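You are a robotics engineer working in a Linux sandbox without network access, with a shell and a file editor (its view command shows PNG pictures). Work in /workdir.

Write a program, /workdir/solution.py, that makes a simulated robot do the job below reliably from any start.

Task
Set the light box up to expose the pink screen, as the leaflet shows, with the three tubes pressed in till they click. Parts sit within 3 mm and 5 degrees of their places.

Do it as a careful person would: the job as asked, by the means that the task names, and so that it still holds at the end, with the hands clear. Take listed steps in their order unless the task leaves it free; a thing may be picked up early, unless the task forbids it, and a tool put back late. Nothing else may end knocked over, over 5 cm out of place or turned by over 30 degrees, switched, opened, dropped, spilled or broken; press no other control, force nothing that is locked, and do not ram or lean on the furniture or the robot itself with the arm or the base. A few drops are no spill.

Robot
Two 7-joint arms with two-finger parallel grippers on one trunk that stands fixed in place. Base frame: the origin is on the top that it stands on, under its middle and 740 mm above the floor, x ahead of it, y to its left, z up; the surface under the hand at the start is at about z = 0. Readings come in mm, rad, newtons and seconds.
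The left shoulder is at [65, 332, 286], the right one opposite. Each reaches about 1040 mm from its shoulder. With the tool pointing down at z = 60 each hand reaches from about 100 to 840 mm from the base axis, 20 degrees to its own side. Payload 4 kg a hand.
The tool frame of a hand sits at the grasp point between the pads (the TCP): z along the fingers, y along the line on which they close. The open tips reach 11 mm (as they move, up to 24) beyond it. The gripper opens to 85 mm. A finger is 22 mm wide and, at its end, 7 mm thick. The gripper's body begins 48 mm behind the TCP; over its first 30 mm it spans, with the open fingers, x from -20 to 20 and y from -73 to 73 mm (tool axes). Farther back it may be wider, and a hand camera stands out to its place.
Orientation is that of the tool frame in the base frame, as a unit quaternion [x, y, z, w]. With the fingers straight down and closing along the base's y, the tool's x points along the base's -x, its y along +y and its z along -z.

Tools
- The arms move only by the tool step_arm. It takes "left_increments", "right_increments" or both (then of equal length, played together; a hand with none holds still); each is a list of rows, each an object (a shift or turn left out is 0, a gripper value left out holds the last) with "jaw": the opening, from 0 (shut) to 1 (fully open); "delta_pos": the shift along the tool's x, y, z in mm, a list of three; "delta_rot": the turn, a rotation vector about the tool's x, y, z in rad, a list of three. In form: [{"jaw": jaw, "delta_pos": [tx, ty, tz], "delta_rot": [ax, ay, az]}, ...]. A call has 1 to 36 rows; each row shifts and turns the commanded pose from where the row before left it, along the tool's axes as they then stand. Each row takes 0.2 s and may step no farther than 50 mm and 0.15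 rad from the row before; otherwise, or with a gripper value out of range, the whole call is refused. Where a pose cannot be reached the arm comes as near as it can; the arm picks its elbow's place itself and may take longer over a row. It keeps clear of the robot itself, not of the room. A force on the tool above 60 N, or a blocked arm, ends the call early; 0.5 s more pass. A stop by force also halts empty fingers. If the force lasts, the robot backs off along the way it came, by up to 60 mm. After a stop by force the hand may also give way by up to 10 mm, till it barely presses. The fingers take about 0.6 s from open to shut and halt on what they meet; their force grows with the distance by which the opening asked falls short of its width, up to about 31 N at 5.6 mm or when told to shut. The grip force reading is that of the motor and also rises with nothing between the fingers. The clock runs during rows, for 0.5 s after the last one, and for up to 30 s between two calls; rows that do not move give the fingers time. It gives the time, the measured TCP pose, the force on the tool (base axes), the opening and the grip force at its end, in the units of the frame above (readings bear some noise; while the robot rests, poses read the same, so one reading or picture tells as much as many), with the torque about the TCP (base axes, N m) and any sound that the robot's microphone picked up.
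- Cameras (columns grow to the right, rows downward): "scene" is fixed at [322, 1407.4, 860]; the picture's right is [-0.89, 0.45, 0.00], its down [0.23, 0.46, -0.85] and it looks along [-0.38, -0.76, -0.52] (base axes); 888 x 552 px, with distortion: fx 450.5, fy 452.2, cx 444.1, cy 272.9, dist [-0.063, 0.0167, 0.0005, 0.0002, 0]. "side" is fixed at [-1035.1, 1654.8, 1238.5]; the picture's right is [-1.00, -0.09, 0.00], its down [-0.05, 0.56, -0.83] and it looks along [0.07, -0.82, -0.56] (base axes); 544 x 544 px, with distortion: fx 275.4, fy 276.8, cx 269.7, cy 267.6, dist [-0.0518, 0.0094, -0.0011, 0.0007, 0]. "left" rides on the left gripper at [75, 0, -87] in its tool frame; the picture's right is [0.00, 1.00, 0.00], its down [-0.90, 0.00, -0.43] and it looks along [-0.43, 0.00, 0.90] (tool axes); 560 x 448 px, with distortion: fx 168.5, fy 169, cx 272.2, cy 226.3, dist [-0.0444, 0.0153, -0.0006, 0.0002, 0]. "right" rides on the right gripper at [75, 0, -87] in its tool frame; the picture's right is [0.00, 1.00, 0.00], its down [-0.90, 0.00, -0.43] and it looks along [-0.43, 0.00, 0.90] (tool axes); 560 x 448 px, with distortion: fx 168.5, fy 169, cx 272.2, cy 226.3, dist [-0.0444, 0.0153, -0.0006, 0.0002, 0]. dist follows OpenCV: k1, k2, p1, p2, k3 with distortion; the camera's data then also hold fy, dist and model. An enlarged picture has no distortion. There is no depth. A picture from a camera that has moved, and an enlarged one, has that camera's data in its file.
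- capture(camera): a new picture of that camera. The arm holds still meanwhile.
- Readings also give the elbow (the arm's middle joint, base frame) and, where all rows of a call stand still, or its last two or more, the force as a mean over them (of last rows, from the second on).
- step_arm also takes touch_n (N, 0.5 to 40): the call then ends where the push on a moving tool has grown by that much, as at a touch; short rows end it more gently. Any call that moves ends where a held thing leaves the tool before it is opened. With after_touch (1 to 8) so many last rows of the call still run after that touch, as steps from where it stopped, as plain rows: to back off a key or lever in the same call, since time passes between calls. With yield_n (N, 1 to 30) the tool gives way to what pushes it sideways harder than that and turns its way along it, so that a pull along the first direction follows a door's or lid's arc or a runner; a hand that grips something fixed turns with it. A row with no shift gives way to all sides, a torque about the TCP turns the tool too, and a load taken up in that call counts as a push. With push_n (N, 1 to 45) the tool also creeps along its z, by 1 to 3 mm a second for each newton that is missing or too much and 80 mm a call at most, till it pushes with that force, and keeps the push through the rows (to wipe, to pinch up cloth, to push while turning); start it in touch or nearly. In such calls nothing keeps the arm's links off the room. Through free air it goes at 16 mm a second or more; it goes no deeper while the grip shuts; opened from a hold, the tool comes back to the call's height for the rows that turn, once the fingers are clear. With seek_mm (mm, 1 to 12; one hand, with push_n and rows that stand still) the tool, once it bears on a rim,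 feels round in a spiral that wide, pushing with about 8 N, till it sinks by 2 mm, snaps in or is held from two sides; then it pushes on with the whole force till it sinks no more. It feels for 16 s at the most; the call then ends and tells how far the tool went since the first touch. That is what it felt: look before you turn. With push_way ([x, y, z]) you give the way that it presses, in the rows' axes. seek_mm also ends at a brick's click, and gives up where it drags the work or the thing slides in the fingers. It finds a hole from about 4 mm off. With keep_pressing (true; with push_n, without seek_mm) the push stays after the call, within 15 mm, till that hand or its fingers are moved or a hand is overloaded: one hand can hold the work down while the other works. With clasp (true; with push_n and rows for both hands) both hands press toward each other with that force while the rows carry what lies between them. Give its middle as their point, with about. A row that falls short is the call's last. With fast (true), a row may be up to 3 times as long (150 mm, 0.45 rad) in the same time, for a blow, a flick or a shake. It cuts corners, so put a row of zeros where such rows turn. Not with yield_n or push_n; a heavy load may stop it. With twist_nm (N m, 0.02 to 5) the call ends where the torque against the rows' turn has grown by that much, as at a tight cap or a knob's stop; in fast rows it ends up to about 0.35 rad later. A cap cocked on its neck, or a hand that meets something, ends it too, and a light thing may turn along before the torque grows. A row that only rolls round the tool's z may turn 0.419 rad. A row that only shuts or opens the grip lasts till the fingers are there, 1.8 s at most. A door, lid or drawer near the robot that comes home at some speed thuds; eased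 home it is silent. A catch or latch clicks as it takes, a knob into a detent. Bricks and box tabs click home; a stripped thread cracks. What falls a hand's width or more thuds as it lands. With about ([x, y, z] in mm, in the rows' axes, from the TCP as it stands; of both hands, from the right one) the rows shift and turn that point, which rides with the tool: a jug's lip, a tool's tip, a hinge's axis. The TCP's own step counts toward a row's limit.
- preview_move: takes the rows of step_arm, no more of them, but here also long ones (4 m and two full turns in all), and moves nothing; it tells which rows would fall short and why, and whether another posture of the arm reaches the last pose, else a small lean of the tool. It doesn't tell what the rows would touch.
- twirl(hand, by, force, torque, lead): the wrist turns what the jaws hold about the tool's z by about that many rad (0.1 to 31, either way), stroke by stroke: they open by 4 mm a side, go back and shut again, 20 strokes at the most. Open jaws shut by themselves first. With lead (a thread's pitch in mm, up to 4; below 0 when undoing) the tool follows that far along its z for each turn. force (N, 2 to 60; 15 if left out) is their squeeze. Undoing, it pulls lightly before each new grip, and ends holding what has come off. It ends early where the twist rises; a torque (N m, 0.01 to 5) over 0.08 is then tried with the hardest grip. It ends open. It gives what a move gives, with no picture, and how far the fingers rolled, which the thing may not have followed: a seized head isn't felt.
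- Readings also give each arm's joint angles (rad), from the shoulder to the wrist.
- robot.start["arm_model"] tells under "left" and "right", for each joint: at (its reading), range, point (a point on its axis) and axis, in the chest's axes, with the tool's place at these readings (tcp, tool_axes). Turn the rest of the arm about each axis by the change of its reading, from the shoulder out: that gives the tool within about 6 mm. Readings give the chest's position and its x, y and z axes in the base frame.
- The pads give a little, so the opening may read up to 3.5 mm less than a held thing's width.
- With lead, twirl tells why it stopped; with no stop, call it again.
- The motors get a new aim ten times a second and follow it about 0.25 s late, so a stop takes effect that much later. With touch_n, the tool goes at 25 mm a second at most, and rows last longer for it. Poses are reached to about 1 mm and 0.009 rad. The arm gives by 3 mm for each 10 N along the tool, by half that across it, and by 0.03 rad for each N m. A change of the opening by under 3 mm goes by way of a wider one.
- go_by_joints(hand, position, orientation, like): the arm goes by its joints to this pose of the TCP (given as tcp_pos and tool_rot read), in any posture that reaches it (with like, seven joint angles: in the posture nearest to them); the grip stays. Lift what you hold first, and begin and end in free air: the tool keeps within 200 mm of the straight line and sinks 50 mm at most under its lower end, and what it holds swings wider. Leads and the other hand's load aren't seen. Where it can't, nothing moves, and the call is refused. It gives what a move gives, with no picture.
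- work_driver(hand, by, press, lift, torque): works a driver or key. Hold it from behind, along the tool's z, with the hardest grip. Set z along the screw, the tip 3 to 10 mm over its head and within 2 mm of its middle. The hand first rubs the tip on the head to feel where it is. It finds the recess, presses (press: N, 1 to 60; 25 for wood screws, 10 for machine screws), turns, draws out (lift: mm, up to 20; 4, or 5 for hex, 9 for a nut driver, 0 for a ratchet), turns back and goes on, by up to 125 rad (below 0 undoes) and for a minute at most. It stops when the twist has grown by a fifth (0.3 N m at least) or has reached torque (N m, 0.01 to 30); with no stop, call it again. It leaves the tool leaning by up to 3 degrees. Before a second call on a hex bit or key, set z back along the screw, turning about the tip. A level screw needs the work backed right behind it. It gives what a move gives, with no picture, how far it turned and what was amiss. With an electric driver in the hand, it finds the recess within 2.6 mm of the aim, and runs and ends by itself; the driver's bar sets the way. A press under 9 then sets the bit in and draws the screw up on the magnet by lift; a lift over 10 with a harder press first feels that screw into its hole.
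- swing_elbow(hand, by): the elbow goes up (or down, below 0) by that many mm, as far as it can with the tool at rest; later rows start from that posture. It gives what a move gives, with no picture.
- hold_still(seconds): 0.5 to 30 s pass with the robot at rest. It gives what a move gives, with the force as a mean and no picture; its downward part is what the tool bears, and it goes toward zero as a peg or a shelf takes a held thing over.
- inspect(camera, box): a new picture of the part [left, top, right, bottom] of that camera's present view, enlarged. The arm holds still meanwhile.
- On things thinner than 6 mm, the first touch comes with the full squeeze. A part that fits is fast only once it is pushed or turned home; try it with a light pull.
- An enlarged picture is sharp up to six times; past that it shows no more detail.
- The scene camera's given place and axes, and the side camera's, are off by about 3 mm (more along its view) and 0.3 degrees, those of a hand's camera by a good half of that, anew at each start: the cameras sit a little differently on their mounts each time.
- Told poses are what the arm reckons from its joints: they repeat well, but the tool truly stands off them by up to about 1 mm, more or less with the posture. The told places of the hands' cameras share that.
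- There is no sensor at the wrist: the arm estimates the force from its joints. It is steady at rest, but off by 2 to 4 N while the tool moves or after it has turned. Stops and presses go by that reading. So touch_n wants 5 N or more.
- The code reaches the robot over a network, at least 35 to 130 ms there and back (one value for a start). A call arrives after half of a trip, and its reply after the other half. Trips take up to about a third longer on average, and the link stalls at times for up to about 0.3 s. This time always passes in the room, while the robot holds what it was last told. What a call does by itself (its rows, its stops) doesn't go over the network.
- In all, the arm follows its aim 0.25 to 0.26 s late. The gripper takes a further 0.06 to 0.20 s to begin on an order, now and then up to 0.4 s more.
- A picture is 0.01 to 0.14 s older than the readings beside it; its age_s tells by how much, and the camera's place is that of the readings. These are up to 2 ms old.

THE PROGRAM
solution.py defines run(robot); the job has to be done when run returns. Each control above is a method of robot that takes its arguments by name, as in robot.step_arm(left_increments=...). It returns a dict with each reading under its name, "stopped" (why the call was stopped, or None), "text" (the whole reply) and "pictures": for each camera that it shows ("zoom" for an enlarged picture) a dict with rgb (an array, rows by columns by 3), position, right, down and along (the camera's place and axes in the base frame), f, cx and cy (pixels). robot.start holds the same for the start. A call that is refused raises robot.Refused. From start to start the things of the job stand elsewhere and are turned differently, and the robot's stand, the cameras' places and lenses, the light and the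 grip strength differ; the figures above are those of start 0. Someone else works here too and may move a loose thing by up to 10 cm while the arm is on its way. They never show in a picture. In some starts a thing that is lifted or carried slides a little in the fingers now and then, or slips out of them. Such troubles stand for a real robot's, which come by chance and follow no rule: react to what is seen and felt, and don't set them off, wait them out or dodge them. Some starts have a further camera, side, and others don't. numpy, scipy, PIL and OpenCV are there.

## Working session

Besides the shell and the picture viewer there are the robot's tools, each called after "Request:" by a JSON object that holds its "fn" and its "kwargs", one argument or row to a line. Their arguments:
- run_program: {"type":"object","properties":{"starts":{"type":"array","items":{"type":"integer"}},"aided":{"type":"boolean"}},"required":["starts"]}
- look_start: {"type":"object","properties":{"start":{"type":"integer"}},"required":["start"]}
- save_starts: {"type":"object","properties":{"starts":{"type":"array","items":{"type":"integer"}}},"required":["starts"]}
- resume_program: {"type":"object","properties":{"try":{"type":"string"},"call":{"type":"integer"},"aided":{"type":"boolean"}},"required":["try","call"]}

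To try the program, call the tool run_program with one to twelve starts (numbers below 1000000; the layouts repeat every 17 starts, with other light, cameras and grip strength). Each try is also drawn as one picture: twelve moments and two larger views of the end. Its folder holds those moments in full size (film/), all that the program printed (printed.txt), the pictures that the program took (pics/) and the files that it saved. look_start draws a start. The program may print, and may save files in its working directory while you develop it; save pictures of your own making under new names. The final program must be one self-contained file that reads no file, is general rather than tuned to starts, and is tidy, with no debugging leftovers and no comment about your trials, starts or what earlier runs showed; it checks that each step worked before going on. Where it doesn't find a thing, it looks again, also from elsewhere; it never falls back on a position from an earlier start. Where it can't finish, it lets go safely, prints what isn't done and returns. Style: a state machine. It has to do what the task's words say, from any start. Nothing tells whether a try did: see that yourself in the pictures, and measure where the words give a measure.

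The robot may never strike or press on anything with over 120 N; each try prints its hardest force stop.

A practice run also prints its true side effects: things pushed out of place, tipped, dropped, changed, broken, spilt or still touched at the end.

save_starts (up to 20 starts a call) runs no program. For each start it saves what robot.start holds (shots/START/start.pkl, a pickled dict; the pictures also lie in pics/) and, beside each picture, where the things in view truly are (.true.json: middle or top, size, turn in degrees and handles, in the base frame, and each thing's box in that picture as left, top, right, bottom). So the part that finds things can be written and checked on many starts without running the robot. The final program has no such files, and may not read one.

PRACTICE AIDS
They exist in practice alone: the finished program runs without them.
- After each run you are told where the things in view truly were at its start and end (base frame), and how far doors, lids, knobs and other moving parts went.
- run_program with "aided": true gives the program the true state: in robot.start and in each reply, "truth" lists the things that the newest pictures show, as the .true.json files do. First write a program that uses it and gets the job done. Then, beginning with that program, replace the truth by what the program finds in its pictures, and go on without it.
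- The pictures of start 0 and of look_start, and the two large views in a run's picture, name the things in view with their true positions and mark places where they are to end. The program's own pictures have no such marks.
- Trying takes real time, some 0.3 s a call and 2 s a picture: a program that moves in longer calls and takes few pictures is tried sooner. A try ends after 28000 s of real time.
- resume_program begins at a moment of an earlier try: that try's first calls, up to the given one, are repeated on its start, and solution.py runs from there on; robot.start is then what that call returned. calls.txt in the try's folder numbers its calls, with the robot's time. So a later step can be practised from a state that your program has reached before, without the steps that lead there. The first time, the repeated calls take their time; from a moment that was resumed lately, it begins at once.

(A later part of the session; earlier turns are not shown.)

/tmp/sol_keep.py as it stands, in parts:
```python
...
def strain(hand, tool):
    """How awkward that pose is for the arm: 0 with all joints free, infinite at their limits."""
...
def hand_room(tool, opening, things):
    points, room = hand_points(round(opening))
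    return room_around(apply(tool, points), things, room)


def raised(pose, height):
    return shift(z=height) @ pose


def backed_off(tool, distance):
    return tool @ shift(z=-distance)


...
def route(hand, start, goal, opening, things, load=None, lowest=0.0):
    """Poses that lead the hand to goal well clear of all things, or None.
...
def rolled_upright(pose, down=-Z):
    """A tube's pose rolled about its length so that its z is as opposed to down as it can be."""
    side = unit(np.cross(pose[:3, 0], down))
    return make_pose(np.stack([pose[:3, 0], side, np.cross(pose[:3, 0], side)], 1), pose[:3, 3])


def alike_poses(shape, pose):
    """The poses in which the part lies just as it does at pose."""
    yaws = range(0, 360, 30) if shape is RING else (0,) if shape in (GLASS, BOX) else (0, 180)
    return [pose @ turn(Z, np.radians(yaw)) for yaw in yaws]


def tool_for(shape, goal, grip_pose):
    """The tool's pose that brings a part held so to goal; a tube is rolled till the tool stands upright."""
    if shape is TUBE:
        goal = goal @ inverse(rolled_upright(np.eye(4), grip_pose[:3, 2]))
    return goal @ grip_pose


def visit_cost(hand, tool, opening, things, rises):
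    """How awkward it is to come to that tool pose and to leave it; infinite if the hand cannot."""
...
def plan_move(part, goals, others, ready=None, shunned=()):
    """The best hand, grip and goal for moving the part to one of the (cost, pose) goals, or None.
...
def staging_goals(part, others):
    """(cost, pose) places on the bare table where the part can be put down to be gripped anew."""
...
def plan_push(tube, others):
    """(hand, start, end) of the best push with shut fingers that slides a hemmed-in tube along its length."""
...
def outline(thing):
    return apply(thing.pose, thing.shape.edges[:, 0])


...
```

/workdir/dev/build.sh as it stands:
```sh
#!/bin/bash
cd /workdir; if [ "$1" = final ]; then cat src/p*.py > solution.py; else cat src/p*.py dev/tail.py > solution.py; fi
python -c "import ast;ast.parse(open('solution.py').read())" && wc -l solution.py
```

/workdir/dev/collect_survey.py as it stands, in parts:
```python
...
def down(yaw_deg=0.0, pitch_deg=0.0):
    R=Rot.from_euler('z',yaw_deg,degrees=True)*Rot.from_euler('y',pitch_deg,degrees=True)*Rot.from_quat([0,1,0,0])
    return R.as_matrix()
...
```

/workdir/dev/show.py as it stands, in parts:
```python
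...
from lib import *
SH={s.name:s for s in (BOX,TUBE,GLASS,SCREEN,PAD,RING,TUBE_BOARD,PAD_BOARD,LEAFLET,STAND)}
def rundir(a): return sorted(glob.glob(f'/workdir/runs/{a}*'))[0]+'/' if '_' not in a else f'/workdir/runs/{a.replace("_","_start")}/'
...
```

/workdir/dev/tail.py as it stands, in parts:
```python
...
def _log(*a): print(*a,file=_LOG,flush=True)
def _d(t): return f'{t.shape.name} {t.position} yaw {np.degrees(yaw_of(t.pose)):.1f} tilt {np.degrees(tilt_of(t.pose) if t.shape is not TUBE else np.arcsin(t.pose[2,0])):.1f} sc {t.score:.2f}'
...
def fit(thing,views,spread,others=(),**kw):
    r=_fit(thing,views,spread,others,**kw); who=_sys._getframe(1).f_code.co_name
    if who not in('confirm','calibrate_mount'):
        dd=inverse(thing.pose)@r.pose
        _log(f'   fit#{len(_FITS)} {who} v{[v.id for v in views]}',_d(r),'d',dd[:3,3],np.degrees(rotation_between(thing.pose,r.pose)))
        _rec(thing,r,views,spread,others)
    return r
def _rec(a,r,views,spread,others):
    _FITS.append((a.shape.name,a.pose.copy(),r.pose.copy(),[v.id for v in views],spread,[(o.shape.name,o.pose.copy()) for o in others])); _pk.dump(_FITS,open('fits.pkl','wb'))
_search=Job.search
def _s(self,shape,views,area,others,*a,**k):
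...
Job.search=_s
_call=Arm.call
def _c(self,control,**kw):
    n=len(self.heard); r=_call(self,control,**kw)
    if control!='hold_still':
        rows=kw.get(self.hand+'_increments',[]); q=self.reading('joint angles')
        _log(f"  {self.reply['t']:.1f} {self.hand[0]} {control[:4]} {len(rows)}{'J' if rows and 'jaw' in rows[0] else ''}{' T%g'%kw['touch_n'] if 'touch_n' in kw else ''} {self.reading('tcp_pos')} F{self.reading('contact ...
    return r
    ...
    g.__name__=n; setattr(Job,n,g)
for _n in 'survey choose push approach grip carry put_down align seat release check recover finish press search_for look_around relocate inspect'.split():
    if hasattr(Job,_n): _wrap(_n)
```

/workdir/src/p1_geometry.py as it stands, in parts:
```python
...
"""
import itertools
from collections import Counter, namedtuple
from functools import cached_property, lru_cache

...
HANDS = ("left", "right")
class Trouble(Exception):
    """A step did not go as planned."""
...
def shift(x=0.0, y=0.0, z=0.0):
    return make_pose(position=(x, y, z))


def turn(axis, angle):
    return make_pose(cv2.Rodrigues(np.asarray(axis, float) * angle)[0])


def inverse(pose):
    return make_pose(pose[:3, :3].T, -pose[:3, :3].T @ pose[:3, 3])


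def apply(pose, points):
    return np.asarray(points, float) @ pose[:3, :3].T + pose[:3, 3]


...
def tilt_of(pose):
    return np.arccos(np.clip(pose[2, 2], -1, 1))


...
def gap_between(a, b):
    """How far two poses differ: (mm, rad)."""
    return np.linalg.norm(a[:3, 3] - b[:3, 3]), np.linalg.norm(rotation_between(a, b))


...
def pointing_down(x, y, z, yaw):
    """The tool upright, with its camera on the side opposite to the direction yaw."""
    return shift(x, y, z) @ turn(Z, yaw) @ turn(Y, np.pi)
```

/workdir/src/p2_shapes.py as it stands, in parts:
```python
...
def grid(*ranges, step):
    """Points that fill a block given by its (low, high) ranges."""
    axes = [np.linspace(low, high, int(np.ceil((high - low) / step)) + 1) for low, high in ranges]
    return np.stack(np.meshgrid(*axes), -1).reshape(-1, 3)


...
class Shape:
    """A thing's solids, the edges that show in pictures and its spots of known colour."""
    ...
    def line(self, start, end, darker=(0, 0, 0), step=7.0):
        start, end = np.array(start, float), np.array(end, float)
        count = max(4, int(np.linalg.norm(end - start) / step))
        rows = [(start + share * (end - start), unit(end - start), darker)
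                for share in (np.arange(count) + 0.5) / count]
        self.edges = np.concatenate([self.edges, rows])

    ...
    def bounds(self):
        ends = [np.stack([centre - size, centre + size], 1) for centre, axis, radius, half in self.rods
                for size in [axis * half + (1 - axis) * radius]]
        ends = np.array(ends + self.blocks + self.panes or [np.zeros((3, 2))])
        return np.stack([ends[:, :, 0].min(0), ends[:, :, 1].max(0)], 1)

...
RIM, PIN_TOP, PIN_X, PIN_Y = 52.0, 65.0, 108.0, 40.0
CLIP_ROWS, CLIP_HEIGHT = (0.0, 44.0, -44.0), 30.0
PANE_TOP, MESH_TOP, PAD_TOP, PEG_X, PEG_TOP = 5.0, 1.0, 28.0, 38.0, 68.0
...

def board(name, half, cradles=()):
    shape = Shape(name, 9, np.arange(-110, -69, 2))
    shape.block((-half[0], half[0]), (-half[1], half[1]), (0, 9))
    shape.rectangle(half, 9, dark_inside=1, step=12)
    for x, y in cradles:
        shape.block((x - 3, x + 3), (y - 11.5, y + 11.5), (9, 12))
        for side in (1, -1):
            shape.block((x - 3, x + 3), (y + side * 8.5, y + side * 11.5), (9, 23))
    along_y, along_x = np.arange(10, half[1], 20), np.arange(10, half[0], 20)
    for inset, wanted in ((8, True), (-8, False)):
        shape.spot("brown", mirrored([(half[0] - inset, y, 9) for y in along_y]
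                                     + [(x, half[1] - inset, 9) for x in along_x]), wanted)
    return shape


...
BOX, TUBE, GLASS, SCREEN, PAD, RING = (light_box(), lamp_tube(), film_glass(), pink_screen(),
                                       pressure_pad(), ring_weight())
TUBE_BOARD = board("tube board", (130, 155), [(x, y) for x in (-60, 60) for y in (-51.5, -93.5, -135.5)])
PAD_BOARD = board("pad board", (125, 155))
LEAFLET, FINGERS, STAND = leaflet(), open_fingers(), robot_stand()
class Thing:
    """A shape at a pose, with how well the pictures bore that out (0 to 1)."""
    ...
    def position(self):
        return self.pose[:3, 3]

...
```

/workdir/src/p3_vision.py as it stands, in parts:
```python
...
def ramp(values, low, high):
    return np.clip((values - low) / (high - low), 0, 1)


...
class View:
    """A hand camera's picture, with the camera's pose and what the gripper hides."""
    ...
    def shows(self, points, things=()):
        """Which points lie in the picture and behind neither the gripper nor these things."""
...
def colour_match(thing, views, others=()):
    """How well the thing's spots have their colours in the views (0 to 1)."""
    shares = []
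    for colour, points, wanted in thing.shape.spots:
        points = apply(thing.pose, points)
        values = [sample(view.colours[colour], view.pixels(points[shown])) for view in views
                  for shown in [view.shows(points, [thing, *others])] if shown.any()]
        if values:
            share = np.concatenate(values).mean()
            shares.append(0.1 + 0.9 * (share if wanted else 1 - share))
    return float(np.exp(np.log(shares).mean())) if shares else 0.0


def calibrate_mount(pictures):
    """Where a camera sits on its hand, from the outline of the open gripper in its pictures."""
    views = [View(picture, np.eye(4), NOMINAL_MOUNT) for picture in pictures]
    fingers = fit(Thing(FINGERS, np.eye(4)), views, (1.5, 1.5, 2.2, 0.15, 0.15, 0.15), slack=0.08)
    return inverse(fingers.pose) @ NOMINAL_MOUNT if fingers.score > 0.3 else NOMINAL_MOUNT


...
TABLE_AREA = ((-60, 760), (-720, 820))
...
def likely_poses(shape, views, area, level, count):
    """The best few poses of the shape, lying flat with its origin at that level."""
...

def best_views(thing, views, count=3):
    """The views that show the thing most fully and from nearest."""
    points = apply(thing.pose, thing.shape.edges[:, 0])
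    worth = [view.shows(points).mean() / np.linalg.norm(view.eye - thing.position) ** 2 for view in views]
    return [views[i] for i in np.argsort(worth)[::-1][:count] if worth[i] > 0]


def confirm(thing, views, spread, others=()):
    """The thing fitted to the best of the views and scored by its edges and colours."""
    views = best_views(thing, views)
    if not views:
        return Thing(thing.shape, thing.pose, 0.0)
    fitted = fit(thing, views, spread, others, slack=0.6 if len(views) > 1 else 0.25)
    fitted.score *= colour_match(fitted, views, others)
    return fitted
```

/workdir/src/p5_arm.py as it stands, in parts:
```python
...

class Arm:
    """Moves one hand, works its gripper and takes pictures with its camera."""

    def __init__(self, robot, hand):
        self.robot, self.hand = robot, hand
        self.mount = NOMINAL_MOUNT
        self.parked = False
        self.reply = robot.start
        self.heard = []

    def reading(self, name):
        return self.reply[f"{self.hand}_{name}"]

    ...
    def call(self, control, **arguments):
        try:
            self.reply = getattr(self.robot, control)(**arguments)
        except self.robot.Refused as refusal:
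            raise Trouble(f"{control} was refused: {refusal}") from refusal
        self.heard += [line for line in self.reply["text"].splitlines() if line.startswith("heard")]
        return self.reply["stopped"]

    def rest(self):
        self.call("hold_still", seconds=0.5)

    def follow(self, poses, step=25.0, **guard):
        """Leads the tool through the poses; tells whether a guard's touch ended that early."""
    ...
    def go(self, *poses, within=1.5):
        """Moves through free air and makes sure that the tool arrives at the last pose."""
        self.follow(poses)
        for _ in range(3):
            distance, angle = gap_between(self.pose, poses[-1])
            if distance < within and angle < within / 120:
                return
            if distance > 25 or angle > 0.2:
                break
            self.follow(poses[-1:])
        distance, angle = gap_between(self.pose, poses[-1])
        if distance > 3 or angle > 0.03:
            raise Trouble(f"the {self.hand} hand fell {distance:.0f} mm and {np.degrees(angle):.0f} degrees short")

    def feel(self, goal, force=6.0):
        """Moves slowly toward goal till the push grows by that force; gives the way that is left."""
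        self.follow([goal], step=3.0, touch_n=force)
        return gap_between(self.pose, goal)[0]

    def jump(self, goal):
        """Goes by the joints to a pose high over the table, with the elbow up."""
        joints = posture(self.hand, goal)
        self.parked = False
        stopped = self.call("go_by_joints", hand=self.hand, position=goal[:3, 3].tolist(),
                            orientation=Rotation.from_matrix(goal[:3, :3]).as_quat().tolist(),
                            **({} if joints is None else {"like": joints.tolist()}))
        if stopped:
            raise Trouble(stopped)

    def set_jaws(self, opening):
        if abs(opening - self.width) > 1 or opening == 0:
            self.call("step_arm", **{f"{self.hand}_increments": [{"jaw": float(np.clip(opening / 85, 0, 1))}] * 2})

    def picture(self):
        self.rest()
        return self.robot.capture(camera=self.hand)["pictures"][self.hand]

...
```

```bash
cd /workdir && python - <<'E'
p='src/p3_vision.py'; s=open(p).read()
s=s.replace('''        if values:
            share = np.concatenate(values).mean()
            shares.append(0.1 + 0.9 * (share if wanted else 1 - share))
    return float(np.exp(np.log(shares).mean())) if shares else 0.0
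''','''        share = np.concatenate(values).mean() if values else 0.3
        shares.append(0.1 + 0.9 * (share if wanted else 1 - share))
    return float(np.exp(np.log(shares).mean()))
''')
s=s.replace('''    fitted.score *= colour_match(fitted, views, others)
''','''    shown = max(view.shows(outline(fitted), others).mean() for view in views)
    fitted.score *= colour_match(fitted, views, others) * ramp(shown, 0, 0.4)
''')
s=s.replace('''def best_views(thing, views, count=3):
    """The views that show the thing most fully and from nearest."""
    points = apply(thing.pose, thing.shape.edges[:, 0])
    worth = [view.shows(points).mean() / np.linalg.norm(view.eye - thing.position) ** 2 for view in views]
''','''def outline(thing):
    return apply(thing.pose, thing.shape.edges[:, 0])


def best_views(thing, views, others, count=3):
    """The views that show the thing most fully and from nearest."""
    points = outline(thing)[::3]
    worth = [view.shows(points, others).mean() / np.linalg.norm(view.eye - thing.position) ** 2 for view in views]
''')
s=s.replace("views = best_views(thing, views)\n","views = best_views(thing, views, others)\n")
open(p,'w').write(s)

p='src/p2_shapes.py'; s=open(p).read()
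s=s.replace('''def board(name, half, cradles=()):
    shape = Shape(name, 9,''','''def board(half, cradles=()):
    shape = Shape("board", 9,''')
s=s.replace('board("tube board", (130','board((130').replace('board("pad board", (125','board((125')
open(p,'w').write(s)

p='src/p5_arm.py'; s=open(p).read()
s=s.replace('''        self.heard = []
''','''        self.clicked = False          # whether a click was heard, and no pop since
''')
s=s.replace('''        self.heard += [line for line in self.reply["text"].splitlines() if line.startswith("heard")]
''','''        heard = " ".join(line for line in self.reply["text"].splitlines() if line.startswith("heard"))
        for sound in re.findall("snap|click|pop", heard):
            self.clicked = sound != "pop"
''')
s=s.replace('''        for _ in range(3):
            distance, angle = gap_between(self.pose, poses[-1])
            if distance < within and angle < within / 120:
                return
''','''        for _ in range(3):
            distance, angle = gap_between(self.pose, poses[-1])
            if distance < within and angle < within / 100:
                return
''')
s=s.replace('''    def jump(self, goal):''','''    def ease(self, rest_push):
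        """Draws back till the tool no longer presses on what is under it."""
        self.follow([raised(self.pose, GIVE * np.clip(self.push - rest_push, 0, 30))])

    def jump(self, goal):''')
s=s.replace('''class Arm:''','''GIVE = 0.5                            # mm that a pressing hand gives for each newton


class Arm:''')
open(p,'w').write(s)
p='src/p1_geometry.py'; s=open(p).read()
s=s.replace("import itertools\n","import itertools\nimport re\n")
open(p,'w').write(s)

p='dev/tail.py'; s=open(p).read()
s=s.replace("n=len(self.heard); r=_call","r=_call").replace("*self.heard[n:])","*[l for l in self.reply['text'].splitlines() if l.startswith('heard')])")
s=s.replace("    if control!='hold_still':","    if control!='hold_still' or 'heard' in self.reply['text']:")
s=s.replace("_FITS.append((a.shape.name,","_FITS.append((_nm(a.shape),").replace("[(o.shape.name,o.pose","[(_nm(o.shape),o.pose")
s=s.replace("def _rec(","def _nm(sh): return 'tube board' if sh is TUBE_BOARD else 'pad board' if sh is PAD_BOARD else sh.name\ndef _rec(")
s=s.replace("search_for look_around relocate inspect","put_back withdraw look_around")
open(p,'w').write(s)
p='dev/show.py'; s=open(p).read()
s=s.replace("LEAFLET,STAND)}","LEAFLET,STAND)}; SH['tube board']=TUBE_BOARD; SH['pad board']=PAD_BOARD")
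open(p,'w').write(s)
E
cat > src/p6_job.py <<'E'


# ---------------------------------------------------------------- the job

# A step of the leaflet: the part, what it goes on, its seats there, and the height above a seat at which they first meet.
Step = namedtuple("Step", "shape base seats entry")
STEPS = [Step(TUBE, BOX, [shift(0, row, CLIP_HEIGHT) for row in CLIP_ROWS], 21.0),
         Step(GLASS, BOX, [shift(z=RIM)], PIN_TOP - RIM),
         Step(SCREEN, GLASS, [shift(z=PANE_TOP)], GLASS.top - PANE_TOP),
         Step(PAD, SCREEN, [shift(z=MESH_TOP)], SCREEN.top - MESH_TOP),
         Step(RING, PAD, [shift(x, 0, PAD_TOP) for x in (PEG_X, -PEG_X)], PEG_TOP - PAD_TOP)]
PARTS = [step.shape for step in STEPS]

# For each thing: how many there are, the usual height of its origin, and how far a first guess at its pose may be off.
Sought = namedtuple("Sought", "count level spread")
SOUGHT = {BOX: Sought(1, 0, (3, 3, 1, 0.3, 0.3, 2)),
          GLASS: Sought(1, 6, (3, 3, 4, 2, 2, 2)),
          SCREEN: Sought(1, 6, (3, 3, 4, 2.5, 2.5, 2)),
          PAD: Sought(1, 5, (3, 3, 4, 3.5, 3.5, 3)),
          TUBE: Sought(3, 12, (3, 3, 4, 0, 4, 3)),
          RING: Sought(2, 4, (4, 4, 4, 12, 12, 0)),
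          PAD_BOARD: Sought(1, 0, (4, 4, 0.3, 0, 0, 2)),
          TUBE_BOARD: Sought(1, 0, (4, 4, 0.3, 0, 0, 2)),
          LEAFLET: Sought(1, 0, (8, 8, 0.3, 0, 0, 2))}
BELIEVABLE = 0.25
MOST_SETBACKS = 10

PARKS = {"left": pointing_down(150, 650, 320, np.radians(255)), "right": pointing_down(150, -650, 320, np.radians(105))}


def survey_poses(hand, visit):
    """Where a hand looks from; each further visit is from other places."""
    side = 1 if hand == "left" else -1
    x, y, z = ((350, 0, 290), (290, 60, 290), (420, -60, 290))[visit % 3]
    along = [pointing_down(x, side * (y + offset), z, -side * np.pi / 2) for offset in (20, 220, 420)]
    return along + [pointing_down(x - 90, side * (y + 130), z, np.pi)]


def tidied(shape, pose):
    """A measured pose with a tube's roll taken out, and not sunk into the table."""
    pose = rolled_upright(pose) if shape is TUBE else pose
    return raised(pose, max(0, -0.7 - apply(pose, shape.skin)[:, 2].min()))


def search(shape, views, area, others, levels, guesses=()):
    """The shape's believable poses in the area, the best first, without its known twins."""
    count, _, spread = SOUGHT[shape]
    poses = [pose for level in levels for pose in likely_poses(shape, views, area, level, 2 + 2 * count)]
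    poses += [pose @ turn(Z, np.pi) for pose in poses if shape in (BOX, GLASS)]
    found = [confirm(Thing(shape, pose), views, spread, others) for pose in [*guesses, *poses]]
    kept = []
    for thing in sorted(found, key=lambda thing: -thing.score):
        points = apply(thing.pose, grid(*shape.bounds, step=4) if shape.name == "board" else shape.skin)
        twins = [twin for twin in kept + others if twin.shape.name == shape.name]
        if thing.score > BELIEVABLE and all(twin.distance(points).min() > -3.5 for twin in twins):
            kept.append(Thing(shape, tidied(shape, thing.pose), thing.score))
    return kept


def misfit(shape, pose, seat):
    """How far a part is from a seat: sideways and in height (mm), and in angle (degrees)."""
    local = inverse(seat) @ pose
    if shape is RING:
        angle = tilt_of(local)
    elif shape is TUBE:
        angle = np.arccos(min(1.0, abs(local[0, 0])))
    else:
        angle = min(gap_between(alike, local)[1] for alike in alike_poses(shape, np.eye(4)))
    return np.hypot(local[0, 3], local[1, 3]), abs(local[2, 3]), np.degrees(angle)


def sits_in(part, seat):
    return bool(np.all(np.less(misfit(part.shape, part.pose, seat), (3.0, 3.0, 5.0 if part.shape is RING else 2.0))))


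class Job:
    """The state machine. Each state is a method that gives the next state, or None at the end."""

    def __init__(self, robot):
        self.arms = {hand: Arm(robot, hand) for hand in HANDS}
        self.arm = self.arms["right"]
        self.things = [Thing(STAND, np.eye(4))]
        self.seated = {}              # part -> index of its seat
        self.setbacks = 0             # since the last part was seated
        self.surveys = 0
        self.shunned = []             # tool poses at which gripping went wrong
        self.step = STEPS[0]
        self.part = self.plan = None
        self.staging = False          # whether the part goes to the table instead of its seat
        self.held = None              # the held part in the tool frame
        self.origin = None            # where the held part lay
        self.rest_push = 0.0          # the force reading while the held part touches nothing
        self.tries = 0                # at seating the held part

    def run(self):
        state = self.survey
        while state and self.setbacks < MOST_SETBACKS:
            try:
                state = state()
            except Trouble as trouble:
                print(f"{state.__name__}: {trouble}")
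                self.setbacks += 1
                state = self.recover
        self.finish()

    # ---- what is known

    def all_of(self, shape):
        return [thing for thing in self.things if thing.shape is shape]

    def others(self, *things):
        return [thing for thing in self.things if thing not in things]

    @property
    def base(self):
        return self.all_of(self.step.base)[0]

    @property
    def stack(self):
        return self.all_of(BOX) + list(self.seated)

    def move_stack(self, base_pose):
        """Takes the base to lie at that pose, with all that is fitted under and in it."""
        change = base_pose @ inverse(self.base.pose)
        for thing in self.stack:
            thing.pose = change @ thing.pose

    def free_seats(self):
        taken = [seat for part, seat in self.seated.items() if part.shape is self.step.shape]
        return {index: self.base.pose @ seat for index, seat in enumerate(self.step.seats) if index not in taken}

    def find_again(self, thing, views):
        """A thing's pose, sought at and around its last place."""
        reach = 125 + np.hypot(*thing.shape.bounds[:2, 1])
        area = [(middle - reach, middle + reach) for middle in thing.position[:2]]
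        found = search(thing.shape, views, area, self.others(thing), [thing.position[2]], [thing.pose])
        if not found:
            raise Trouble(f"the {thing.shape.name} is not in sight")
        return min(alike_poses(thing.shape, found[0].pose), key=lambda pose: gap_between(pose, thing.pose)[1])

    def measure_held(self, views):
        """Measures how the part lies in the fingers now."""
        arm, held = self.arm, self.held
        if abs(arm.width - self.plan.grip.width) > 4:
            raise Trouble(f"the {held.shape.name} has left the fingers")
        guess = Thing(held.shape, arm.pose @ held.pose)
        free = {TUBE: (1, 0.5, 1, 0, 1.5, 0.5), RING: (1, 1, 1, 2, 2, 0)}.get(held.shape, (1, 1, 1, 2, 1.5, 0.7))
        near, far = (fit(guess, views, np.multiply(free, scale)) for scale in (1, 3))
        best = far if far.score > near.score + 0.05 else near
        if best.score < 0.3:
            raise Trouble(f"the {held.shape.name} cannot be made out in the fingers")
        held.pose = inverse(arm.pose) @ best.pose
        self.part.pose = best.pose

    # ---- moving

    def rise(self, arm):
        """Takes an empty hand up to where it may go by its joints."""
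        if arm.pose[2, 3] < 250:
            clear = backed_off(arm.pose, 40)
            arm.follow([clear, raised(clear, max(0, 260 - clear[2, 3]))])

    def park(self, arm):
        if not arm.parked:
            self.rise(arm)
            arm.jump(PARKS[arm.hand])
            arm.parked = True

    def take_up(self, hand):
        """Makes that hand the working one, with the other out of its way."""
        for arm in self.arms.values():
            if arm.hand != hand:
                self.park(arm)
        self.arm = self.arms[hand]

    def travel(self, goal):
        """Takes the empty working hand to goal."""
        arm = self.arm
        lowest = 170 if gap_between(arm.pose, goal)[0] > 130 else 0
        poses = route(arm.hand, arm.pose, goal, arm.width, self.things, lowest=lowest)
        if poses is None or (lowest and abs(arm.reading("joint angles")[2]) > 0.7):
            self.rise(arm)
            arm.jump(backed_off(goal, max(0, 260 - goal[2, 3])))
            poses = [goal]
        arm.go(*poses)

    def vantage(self, tool):
        """A pose behind and beside that one, from which the camera sees the place from another side."""
        poses = [backed_off(tool, back) @ shift(y=aside) for back in (120, 90) for aside in (55, -55)]
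        usable = [pose for pose in poses if hand_room(pose, self.arm.width, self.things) > 10]
        return min(usable + [backed_off(tool, HOVER)], key=lambda pose: round(min(strain(self.arm.hand, pose), 99) / 2))

    def look_twice(self, tool):
        """Measures the part from two places behind that tool pose; tells whether it lay as expected."""
        part, expected = self.part, self.part.pose
        self.travel(self.vantage(tool))
        views = self.arm.look()
        unmoved = gap_between(self.find_again(part, views), expected)[0] < 12
        self.travel(backed_off(tool, 45 if unmoved else 130))
        near = self.arm.look(outline(part) if unmoved else None)
        part.pose = self.find_again(part, near)
        if gap_between(part.pose, expected)[0] < 12:
            part.pose = expected
        elif unmoved:
            return False
        part.pose = self.find_again(part, views + near)
        return unmoved and gap_between(part.pose, expected)[0] < 8

    def tool_over(self, goal, height):
        return raised(tool_for(self.held.shape, goal, inverse(self.held.pose)), height)

    def carry_to(self, goal, height):
        arm = self.arm
        poses = route(arm.hand, arm.pose, self.tool_over(goal, height), arm.width, self.others(self.part), self.held)
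        if poses is None:
            raise Trouble(f"no way to carry the {self.part.shape.name}")
        arm.go(*poses)

    def let_go(self):
        """Opens the fingers a little, with no load on them."""
        arm = self.arm
        arm.ease(self.rest_push + (0 if self.part.shape is TUBE else 3))
        self.part.pose = tidied(self.part.shape, arm.pose @ self.held.pose)
        self.held = None
        arm.set_jaws(max(arm.width, self.plan.grip.width) + 9)

    def draw_back(self):
        self.arm.follow([backed_off(self.arm.pose, 24)], step=6)
        self.arm.follow([backed_off(self.arm.pose, HOVER - 24)])

    # ---- states

    def survey(self):
        """Looks over the whole table with both hands and finds the things not yet in place."""
        views = []
        for hand in sorted(HANDS, key=lambda hand: hand != self.arm.hand):
            self.take_up(hand)
            arm = self.arm
            self.rise(arm)
            arm.set_jaws(85)
            shots = []
            for pose in survey_poses(hand, self.surveys):
                arm.jump(pose)
                shots.append((arm.picture(), arm.pose))
            arm.mount = calibrate_mount([picture for picture, _ in shots])
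            views += [View(picture, tool, arm.mount, arm.width) for picture, tool in shots]
        self.surveys += 1
        before, self.things = self.things, self.all_of(STAND) + (self.stack if self.seated else [])
        if self.seated:
            self.move_stack(self.find_again(self.base, views))
        for shape, sought in SOUGHT.items():
            wanted = sought.count - len(self.all_of(shape))
            guesses = [thing.pose for thing in before if thing.shape is shape and thing not in self.things]
            if wanted:
                self.things += search(shape, views, TABLE_AREA, self.things, [sought.level], guesses)[:wanted]
        missing = [shape.name for shape in [BOX] + PARTS if len(self.all_of(shape)) < SOUGHT[shape].count]
        if missing:
            raise Trouble("not found: " + ", ".join(missing))
        return self.choose

    def choose(self):
        """Picks the next part by the leaflet's order and plans how to move it."""
        steps = [step for step in STEPS if set(self.all_of(step.shape)) - set(self.seated)]
        if not steps:
            return None
        self.step = steps[0]
        loose = [part for part in self.all_of(self.step.shape) if part not in self.seated]
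        goals = [(0.01 * index, pose) for index, seat in self.free_seats().items()
                 for pose in alike_poses(self.step.shape, seat)]
        ready = self.arm.hand
        plans = [(plan_move(part, goals, self.others(part), ready, self.shunned), part) for part in loose]
        self.staging = not any(plan for plan, _ in plans)
        if self.staging:
            plans = [(plan_move(part, staging_goals(part, self.others(part)), self.others(part), ready, self.shunned), part)
                     for part in loose]
        plans = [(plan, part) for plan, part in plans if plan]
        self.plan, self.part = min(plans, key=lambda pair: pair[0].cost) if plans else (None, loose[0])
        return self.approach if plans else self.push

    def push(self):
        """Slides a tube that no grip can reach along its length."""
        part = self.part
        push = plan_push(part, self.others(part)) if part.shape is TUBE else None
        if push is None:
            raise Trouble(f"no way to get at the {part.shape.name}")
        hand, start, end = push
        self.take_up(hand)
        arm, planned_for = self.arm, part.position
        self.setbacks += 1
        arm.set_jaws(0)
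        if not self.look_twice(start):
            return self.choose
        start, end = (shift(*(part.position - planned_for) * (1, 1, 0)) @ pose for pose in (start, end))
        arm.go(backed_off(start, 45))
        if arm.feel(start) > 4:
            raise Trouble("the fingers met something beside the tube")
        arm.feel(end, 8)
        part.pose = shift(*arm.pose[:3, 3] - start[:3, 3]) @ part.pose
        self.draw_back()
        self.look_twice(arm.pose)
        return self.choose

    def approach(self):
        """Brings the open hand over the part and makes sure of where the part lies."""
        part, grip = self.part, self.plan.grip
        self.take_up(self.plan.hand)
        self.arm.set_jaws(grip.opening)
        as_expected = self.look_twice(part.pose @ grip.pose)
        if as_expected and visit_cost(self.arm.hand, part.pose @ grip.pose, grip.opening - 2, self.things, 40) < np.inf:
            return self.grip
        self.setbacks += 0.5
        return self.choose

    def grip(self):
        """Lowers the fingers round the part, shuts them and lifts it."""
        arm, part, grip = self.arm, self.part, self.plan.grip
        tool = part.pose @ grip.pose
        arm.go(backed_off(tool, 32), within=0.9)
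        self.shunned.append(tool)
        left = arm.feel(tool)
        if left > 2.5:
            raise Trouble(f"the fingers met something {left:.0f} mm before their place")
        arm.set_jaws(0)
        if abs(arm.width - grip.width) > 3:
            raise Trouble(f"the fingers shut to {arm.width:.1f} mm, not {grip.width:.0f}")
        self.shunned.pop()
        in_hand = inverse(arm.pose) @ part.pose
        in_hand[1, 3] = inverse(grip.pose)[1, 3]
        self.held, self.origin, self.tries = Thing(part.shape, in_hand), part.pose, 0
        arm.follow([raised(arm.pose, 30)], step=6)
        return self.carry

    def carry(self):
        """Carries the part low over the table to above its place."""
        self.measure_held(self.arm.look())
        self.carry_to(self.plan.goal, 25 if self.staging else self.step.entry + 22)
        return self.put_down if self.staging else self.align

    def put_down(self):
        """Sets the part down on the table to grip it anew."""
        self.measure_held(self.arm.look())
        self.rest_push = self.arm.push
        self.arm.feel(self.tool_over(self.plan.goal, -3), 6)
        self.let_go()
        self.draw_back()
        self.setbacks += 1
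        return self.choose

    def align(self):
        """Lines the part up just over its seat, measuring both in the same pictures."""
        arm, base = self.arm, self.base
        seat = inverse(base.pose) @ self.plan.goal
        for look in range(5):
            held = Thing(self.held.shape, arm.pose @ self.held.pose)
            views = arm.look(np.r_[outline(held), outline(base)] if look else None)
            self.measure_held(views)
            seen = fit(base, views, (2, 2, 0.7, 0.25, 0.25, 0.5), self.others(base))
            if seen.score < 0.3:
                raise Trouble(f"the {base.shape.name} cannot be made out")
            self.move_stack(seen.pose)
            self.plan = self.plan._replace(goal=base.pose @ seat)
            over = self.tool_over(self.plan.goal, self.step.entry + 5)
            distance, angle = gap_between(arm.pose, over)
            arm.go(over, within=0.7)
            if look and distance < 2 and angle < 0.025:
                return self.seat
        raise Trouble(f"the {self.part.shape.name} does not come to rest in the fingers")

    def seat(self):
        """Lowers the part till its seat bears it."""
        arm, part, goal = self.arm, self.part, self.plan.goal
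        self.rest_push, arm.clicked = arm.push, False
        self.tries += 1
        arm.feel(self.tool_over(goal, -5), 14 if part.shape is TUBE else 7)
        self.measure_held(arm.look())
        if misfit(part.shape, part.pose, goal)[1] < 2.5:
            return self.release
        if self.tries >= 3:
            raise Trouble(f"the {part.shape.name} does not go in")
        print(f"seat: the {part.shape.name} stopped short of its seat")
        arm.follow([raised(arm.pose, raised(goal, self.step.entry + 15)[2, 3] - part.position[2])], step=6)
        return self.align

    def release(self):
        """Lets go of the seated part; a tube has to have clicked and to stay so."""
        self.let_go()
        return self.press if self.part.shape is TUBE and not self.arm.clicked else self.check

    def press(self):
        """Takes the tube in its clips again and presses it down."""
        arm = self.arm
        self.tries += 1
        if self.tries > 6:
            raise Trouble("the tube does not click in")
        self.rest_push = arm.push
        arm.set_jaws(0)
        self.held = Thing(TUBE, inverse(arm.pose) @ self.part.pose)
        arm.follow([raised(arm.pose, -GIVE * (6 + 3 * self.tries))], step=2)
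        return self.release

    def check(self):
        """Sees whether the part sits in its place."""
        arm, part, base = self.arm, self.part, self.base
        self.draw_back()
        arm.set_jaws(85)
        views = arm.look(np.r_[outline(part), outline(base)])
        self.move_stack(fit(base, views, (1, 1, 0.7, 0.25, 0.25, 0.4), self.others(base)).pose)
        seen = fit(part, views, np.multiply(SOUGHT[part.shape].spread, 0.4), self.others(part))
        part.pose = seen.pose
        for index, seat in self.free_seats().items():
            if seen.score > 0.3 and sits_in(part, seat) and (arm.clicked or part.shape is not TUBE):
                self.seated[part], self.setbacks = index, 0
                print(f"the {part.shape.name} is in place")
                return self.choose
        raise Trouble(f"the {part.shape.name} does not sit right")

    def recover(self):
        """Empties the hand and takes it clear, to begin anew from a look over the table."""
        arm = self.arm
        arm.rest()
        if self.held and abs(arm.width - self.plan.grip.width) < 4:
            self.put_back()
        elif self.held:
            self.part.pose, self.held = arm.pose @ self.held.pose, None
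        elif arm.reading("grip_force") > 10:
            arm.set_jaws(arm.width + 9)
        self.draw_back()
        return self.survey

    def put_back(self):
        """Lays the held part down where it lay, or else right below."""
        arm = self.arm
        try:
            arm.follow([raised(arm.pose, 25)], step=6)
            self.carry_to(self.origin, 25)
        except Trouble as trouble:
            print(f"put_back: {trouble}")
        self.rest_push = arm.push
        arm.feel(raised(arm.pose, 20 - arm.pose[2, 3]))
        self.let_go()

    def finish(self):
        """Takes both hands clear and tells what is not done."""
        for action in [self.recover] * bool(self.held) + [partial(self.park, arm) for arm in self.arms.values()]:
            try:
                action()
            except Trouble as trouble:
                print(f"finish: {trouble}")
        in_place = [part.shape for part in self.seated]
        undone = [shape.name for shape in PARTS for _ in range(SOUGHT[shape].count - in_place.count(shape))]
        print("not done: " + ", ".join(undone) if undone else "the light box is set up")


def run(robot):
    Job(robot).run()
E
sed -i 's/from functools import cached_property, lru_cache/from functools import cached_property, lru_cache, partial/; s/from collections import Counter, namedtuple/from collections import namedtuple/' src/p1_geometry.py
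python - <<'E'
p='/workdir/dev/tail.py'; s=open(p).read()
a=s.index("_search=Job.search"); b=s.index("_call=Arm.call")
s=s[:a]+'''_search=search
def search(shape,views,area,others,levels,guesses=(),**k):
    r=_search(shape,views,area,others,levels,guesses,**k)
    _log(f'   search#{len(_FITS)} {_nm(shape)} v{views[0].id}-{views[-1].id}:',' | '.join(_d(t)[len(shape.name):] for t in r[:SOUGHT[shape].count+1]))
    g=Thing(shape,guesses[0] if len(guesses) else np.eye(4)); _rec(g,r[0] if r else g,views,SOUGHT[shape].spread,others); return r
'''+s[b:]
open(p,'w').write(s)
E
dev/build.sh
```

```text
1475 solution.py
```

Request:
{"fn": "run_program", "kwargs": {
  "starts": [0]
}}

```text
start 0: the program ran to its end; ended at 575 s after 372 calls; force stops 0; side effects: none; picture: runs/016_start0/film.png
truly, at the start (base frame, mm): framed film glass middle [398.0, 382.0, 17.0], turned -86.0 degrees; coated screen middle [435.0, -227.0, 21.0], turned -87.0 degrees; pressure pad middle [286.0, -204.0, 43.0], turned 104.0 degrees; ring weight middle [61.0, -139.0, 14.0], turned 61.0 degrees; ring weight middle [215.0, -54.0, 14.0], turned -136.0 degrees; lamp tube middle [167.0, 48.0, 8.0], turned -167.0 degrees; lamp tube middle [135.0, 196.0, 8.0], turned 49.0 degrees; lamp tube middle [219.0, 374.0, 17.0], turned 148.0 degrees; tube board middle [334.0, 378.0, 12.0], turned -86.0 degrees; light box middle [361.0, 65.0, 33.0], turned -90.0 degrees; pad board middle [360.0, -232.0, 5.0], turned -87.0 degrees; light box leaflet middle [644.0, 140.0, 133.0], turned -89.0 degrees; blue t-shirt middle [380.0, 682.0, 36.0], its own corners (two of the hem, then the upper outer ends) [[301.0, 683.0, 2.0], [373.0, 693.0, 2.0], [427.0, 590.0, 1.0], [325.0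, 765.0, 1.0]], the middle of its top edge [463.0, 669.0, 5.0], 19% lying open
truly, at the end (base frame, mm): framed film glass middle [361.0, 66.0, 60.0], turned -90.0 degrees; coated screen middle [361.0, 65.0, 69.0], turned 90.0 degrees; pressure pad middle [361.0, 66.0, 92.0], turned 90.0 degrees; ring weight middle [361.0, 27.0, 100.0], turned 157.0 degrees; ring weight middle [362.0, 104.0, 100.0], turned -46.0 degrees; lamp tube middle [361.0, 65.0, 30.0], turned 90.0 degrees; lamp tube middle [317.0, 65.0, 30.0], turned -90.0 degrees; white tray middle [98.0, -630.0, 18.0], turned -90.0 degrees; folded blue t-shirt middle [130.0, 795.0, 31.0], turned -89.0 degrees; folded blue t-shirt middle [140.0, 799.0, 10.0], turned -91.0 degrees; blue t-shirt middle [380.0, 682.0, 36.0], its own corners (two of the hem, then the upper outer ends) [[301.0, 683.0, 2.0], [373.0, 693.0, 2.0], [427.0, 590.0, 1.0], [325.0, 765.0, 1.0]], the middle of its top edge [463.0, 669.0, 5.0], 19% lying open; folded green shorts middle [367.0, -620.0, 24.0], turned -89.0 degrees; folded green shorts middle [359.0, -623.0, 8.0], turned -91.0 degrees
the tube is in place
the tube is in place
the tube is in place
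the film glass is in place
the screen is in place
the pad is in place
the ring is in place
grip: the fingers shut to 38.8 mm, not 42
the ring is in place
the light box is set up
```

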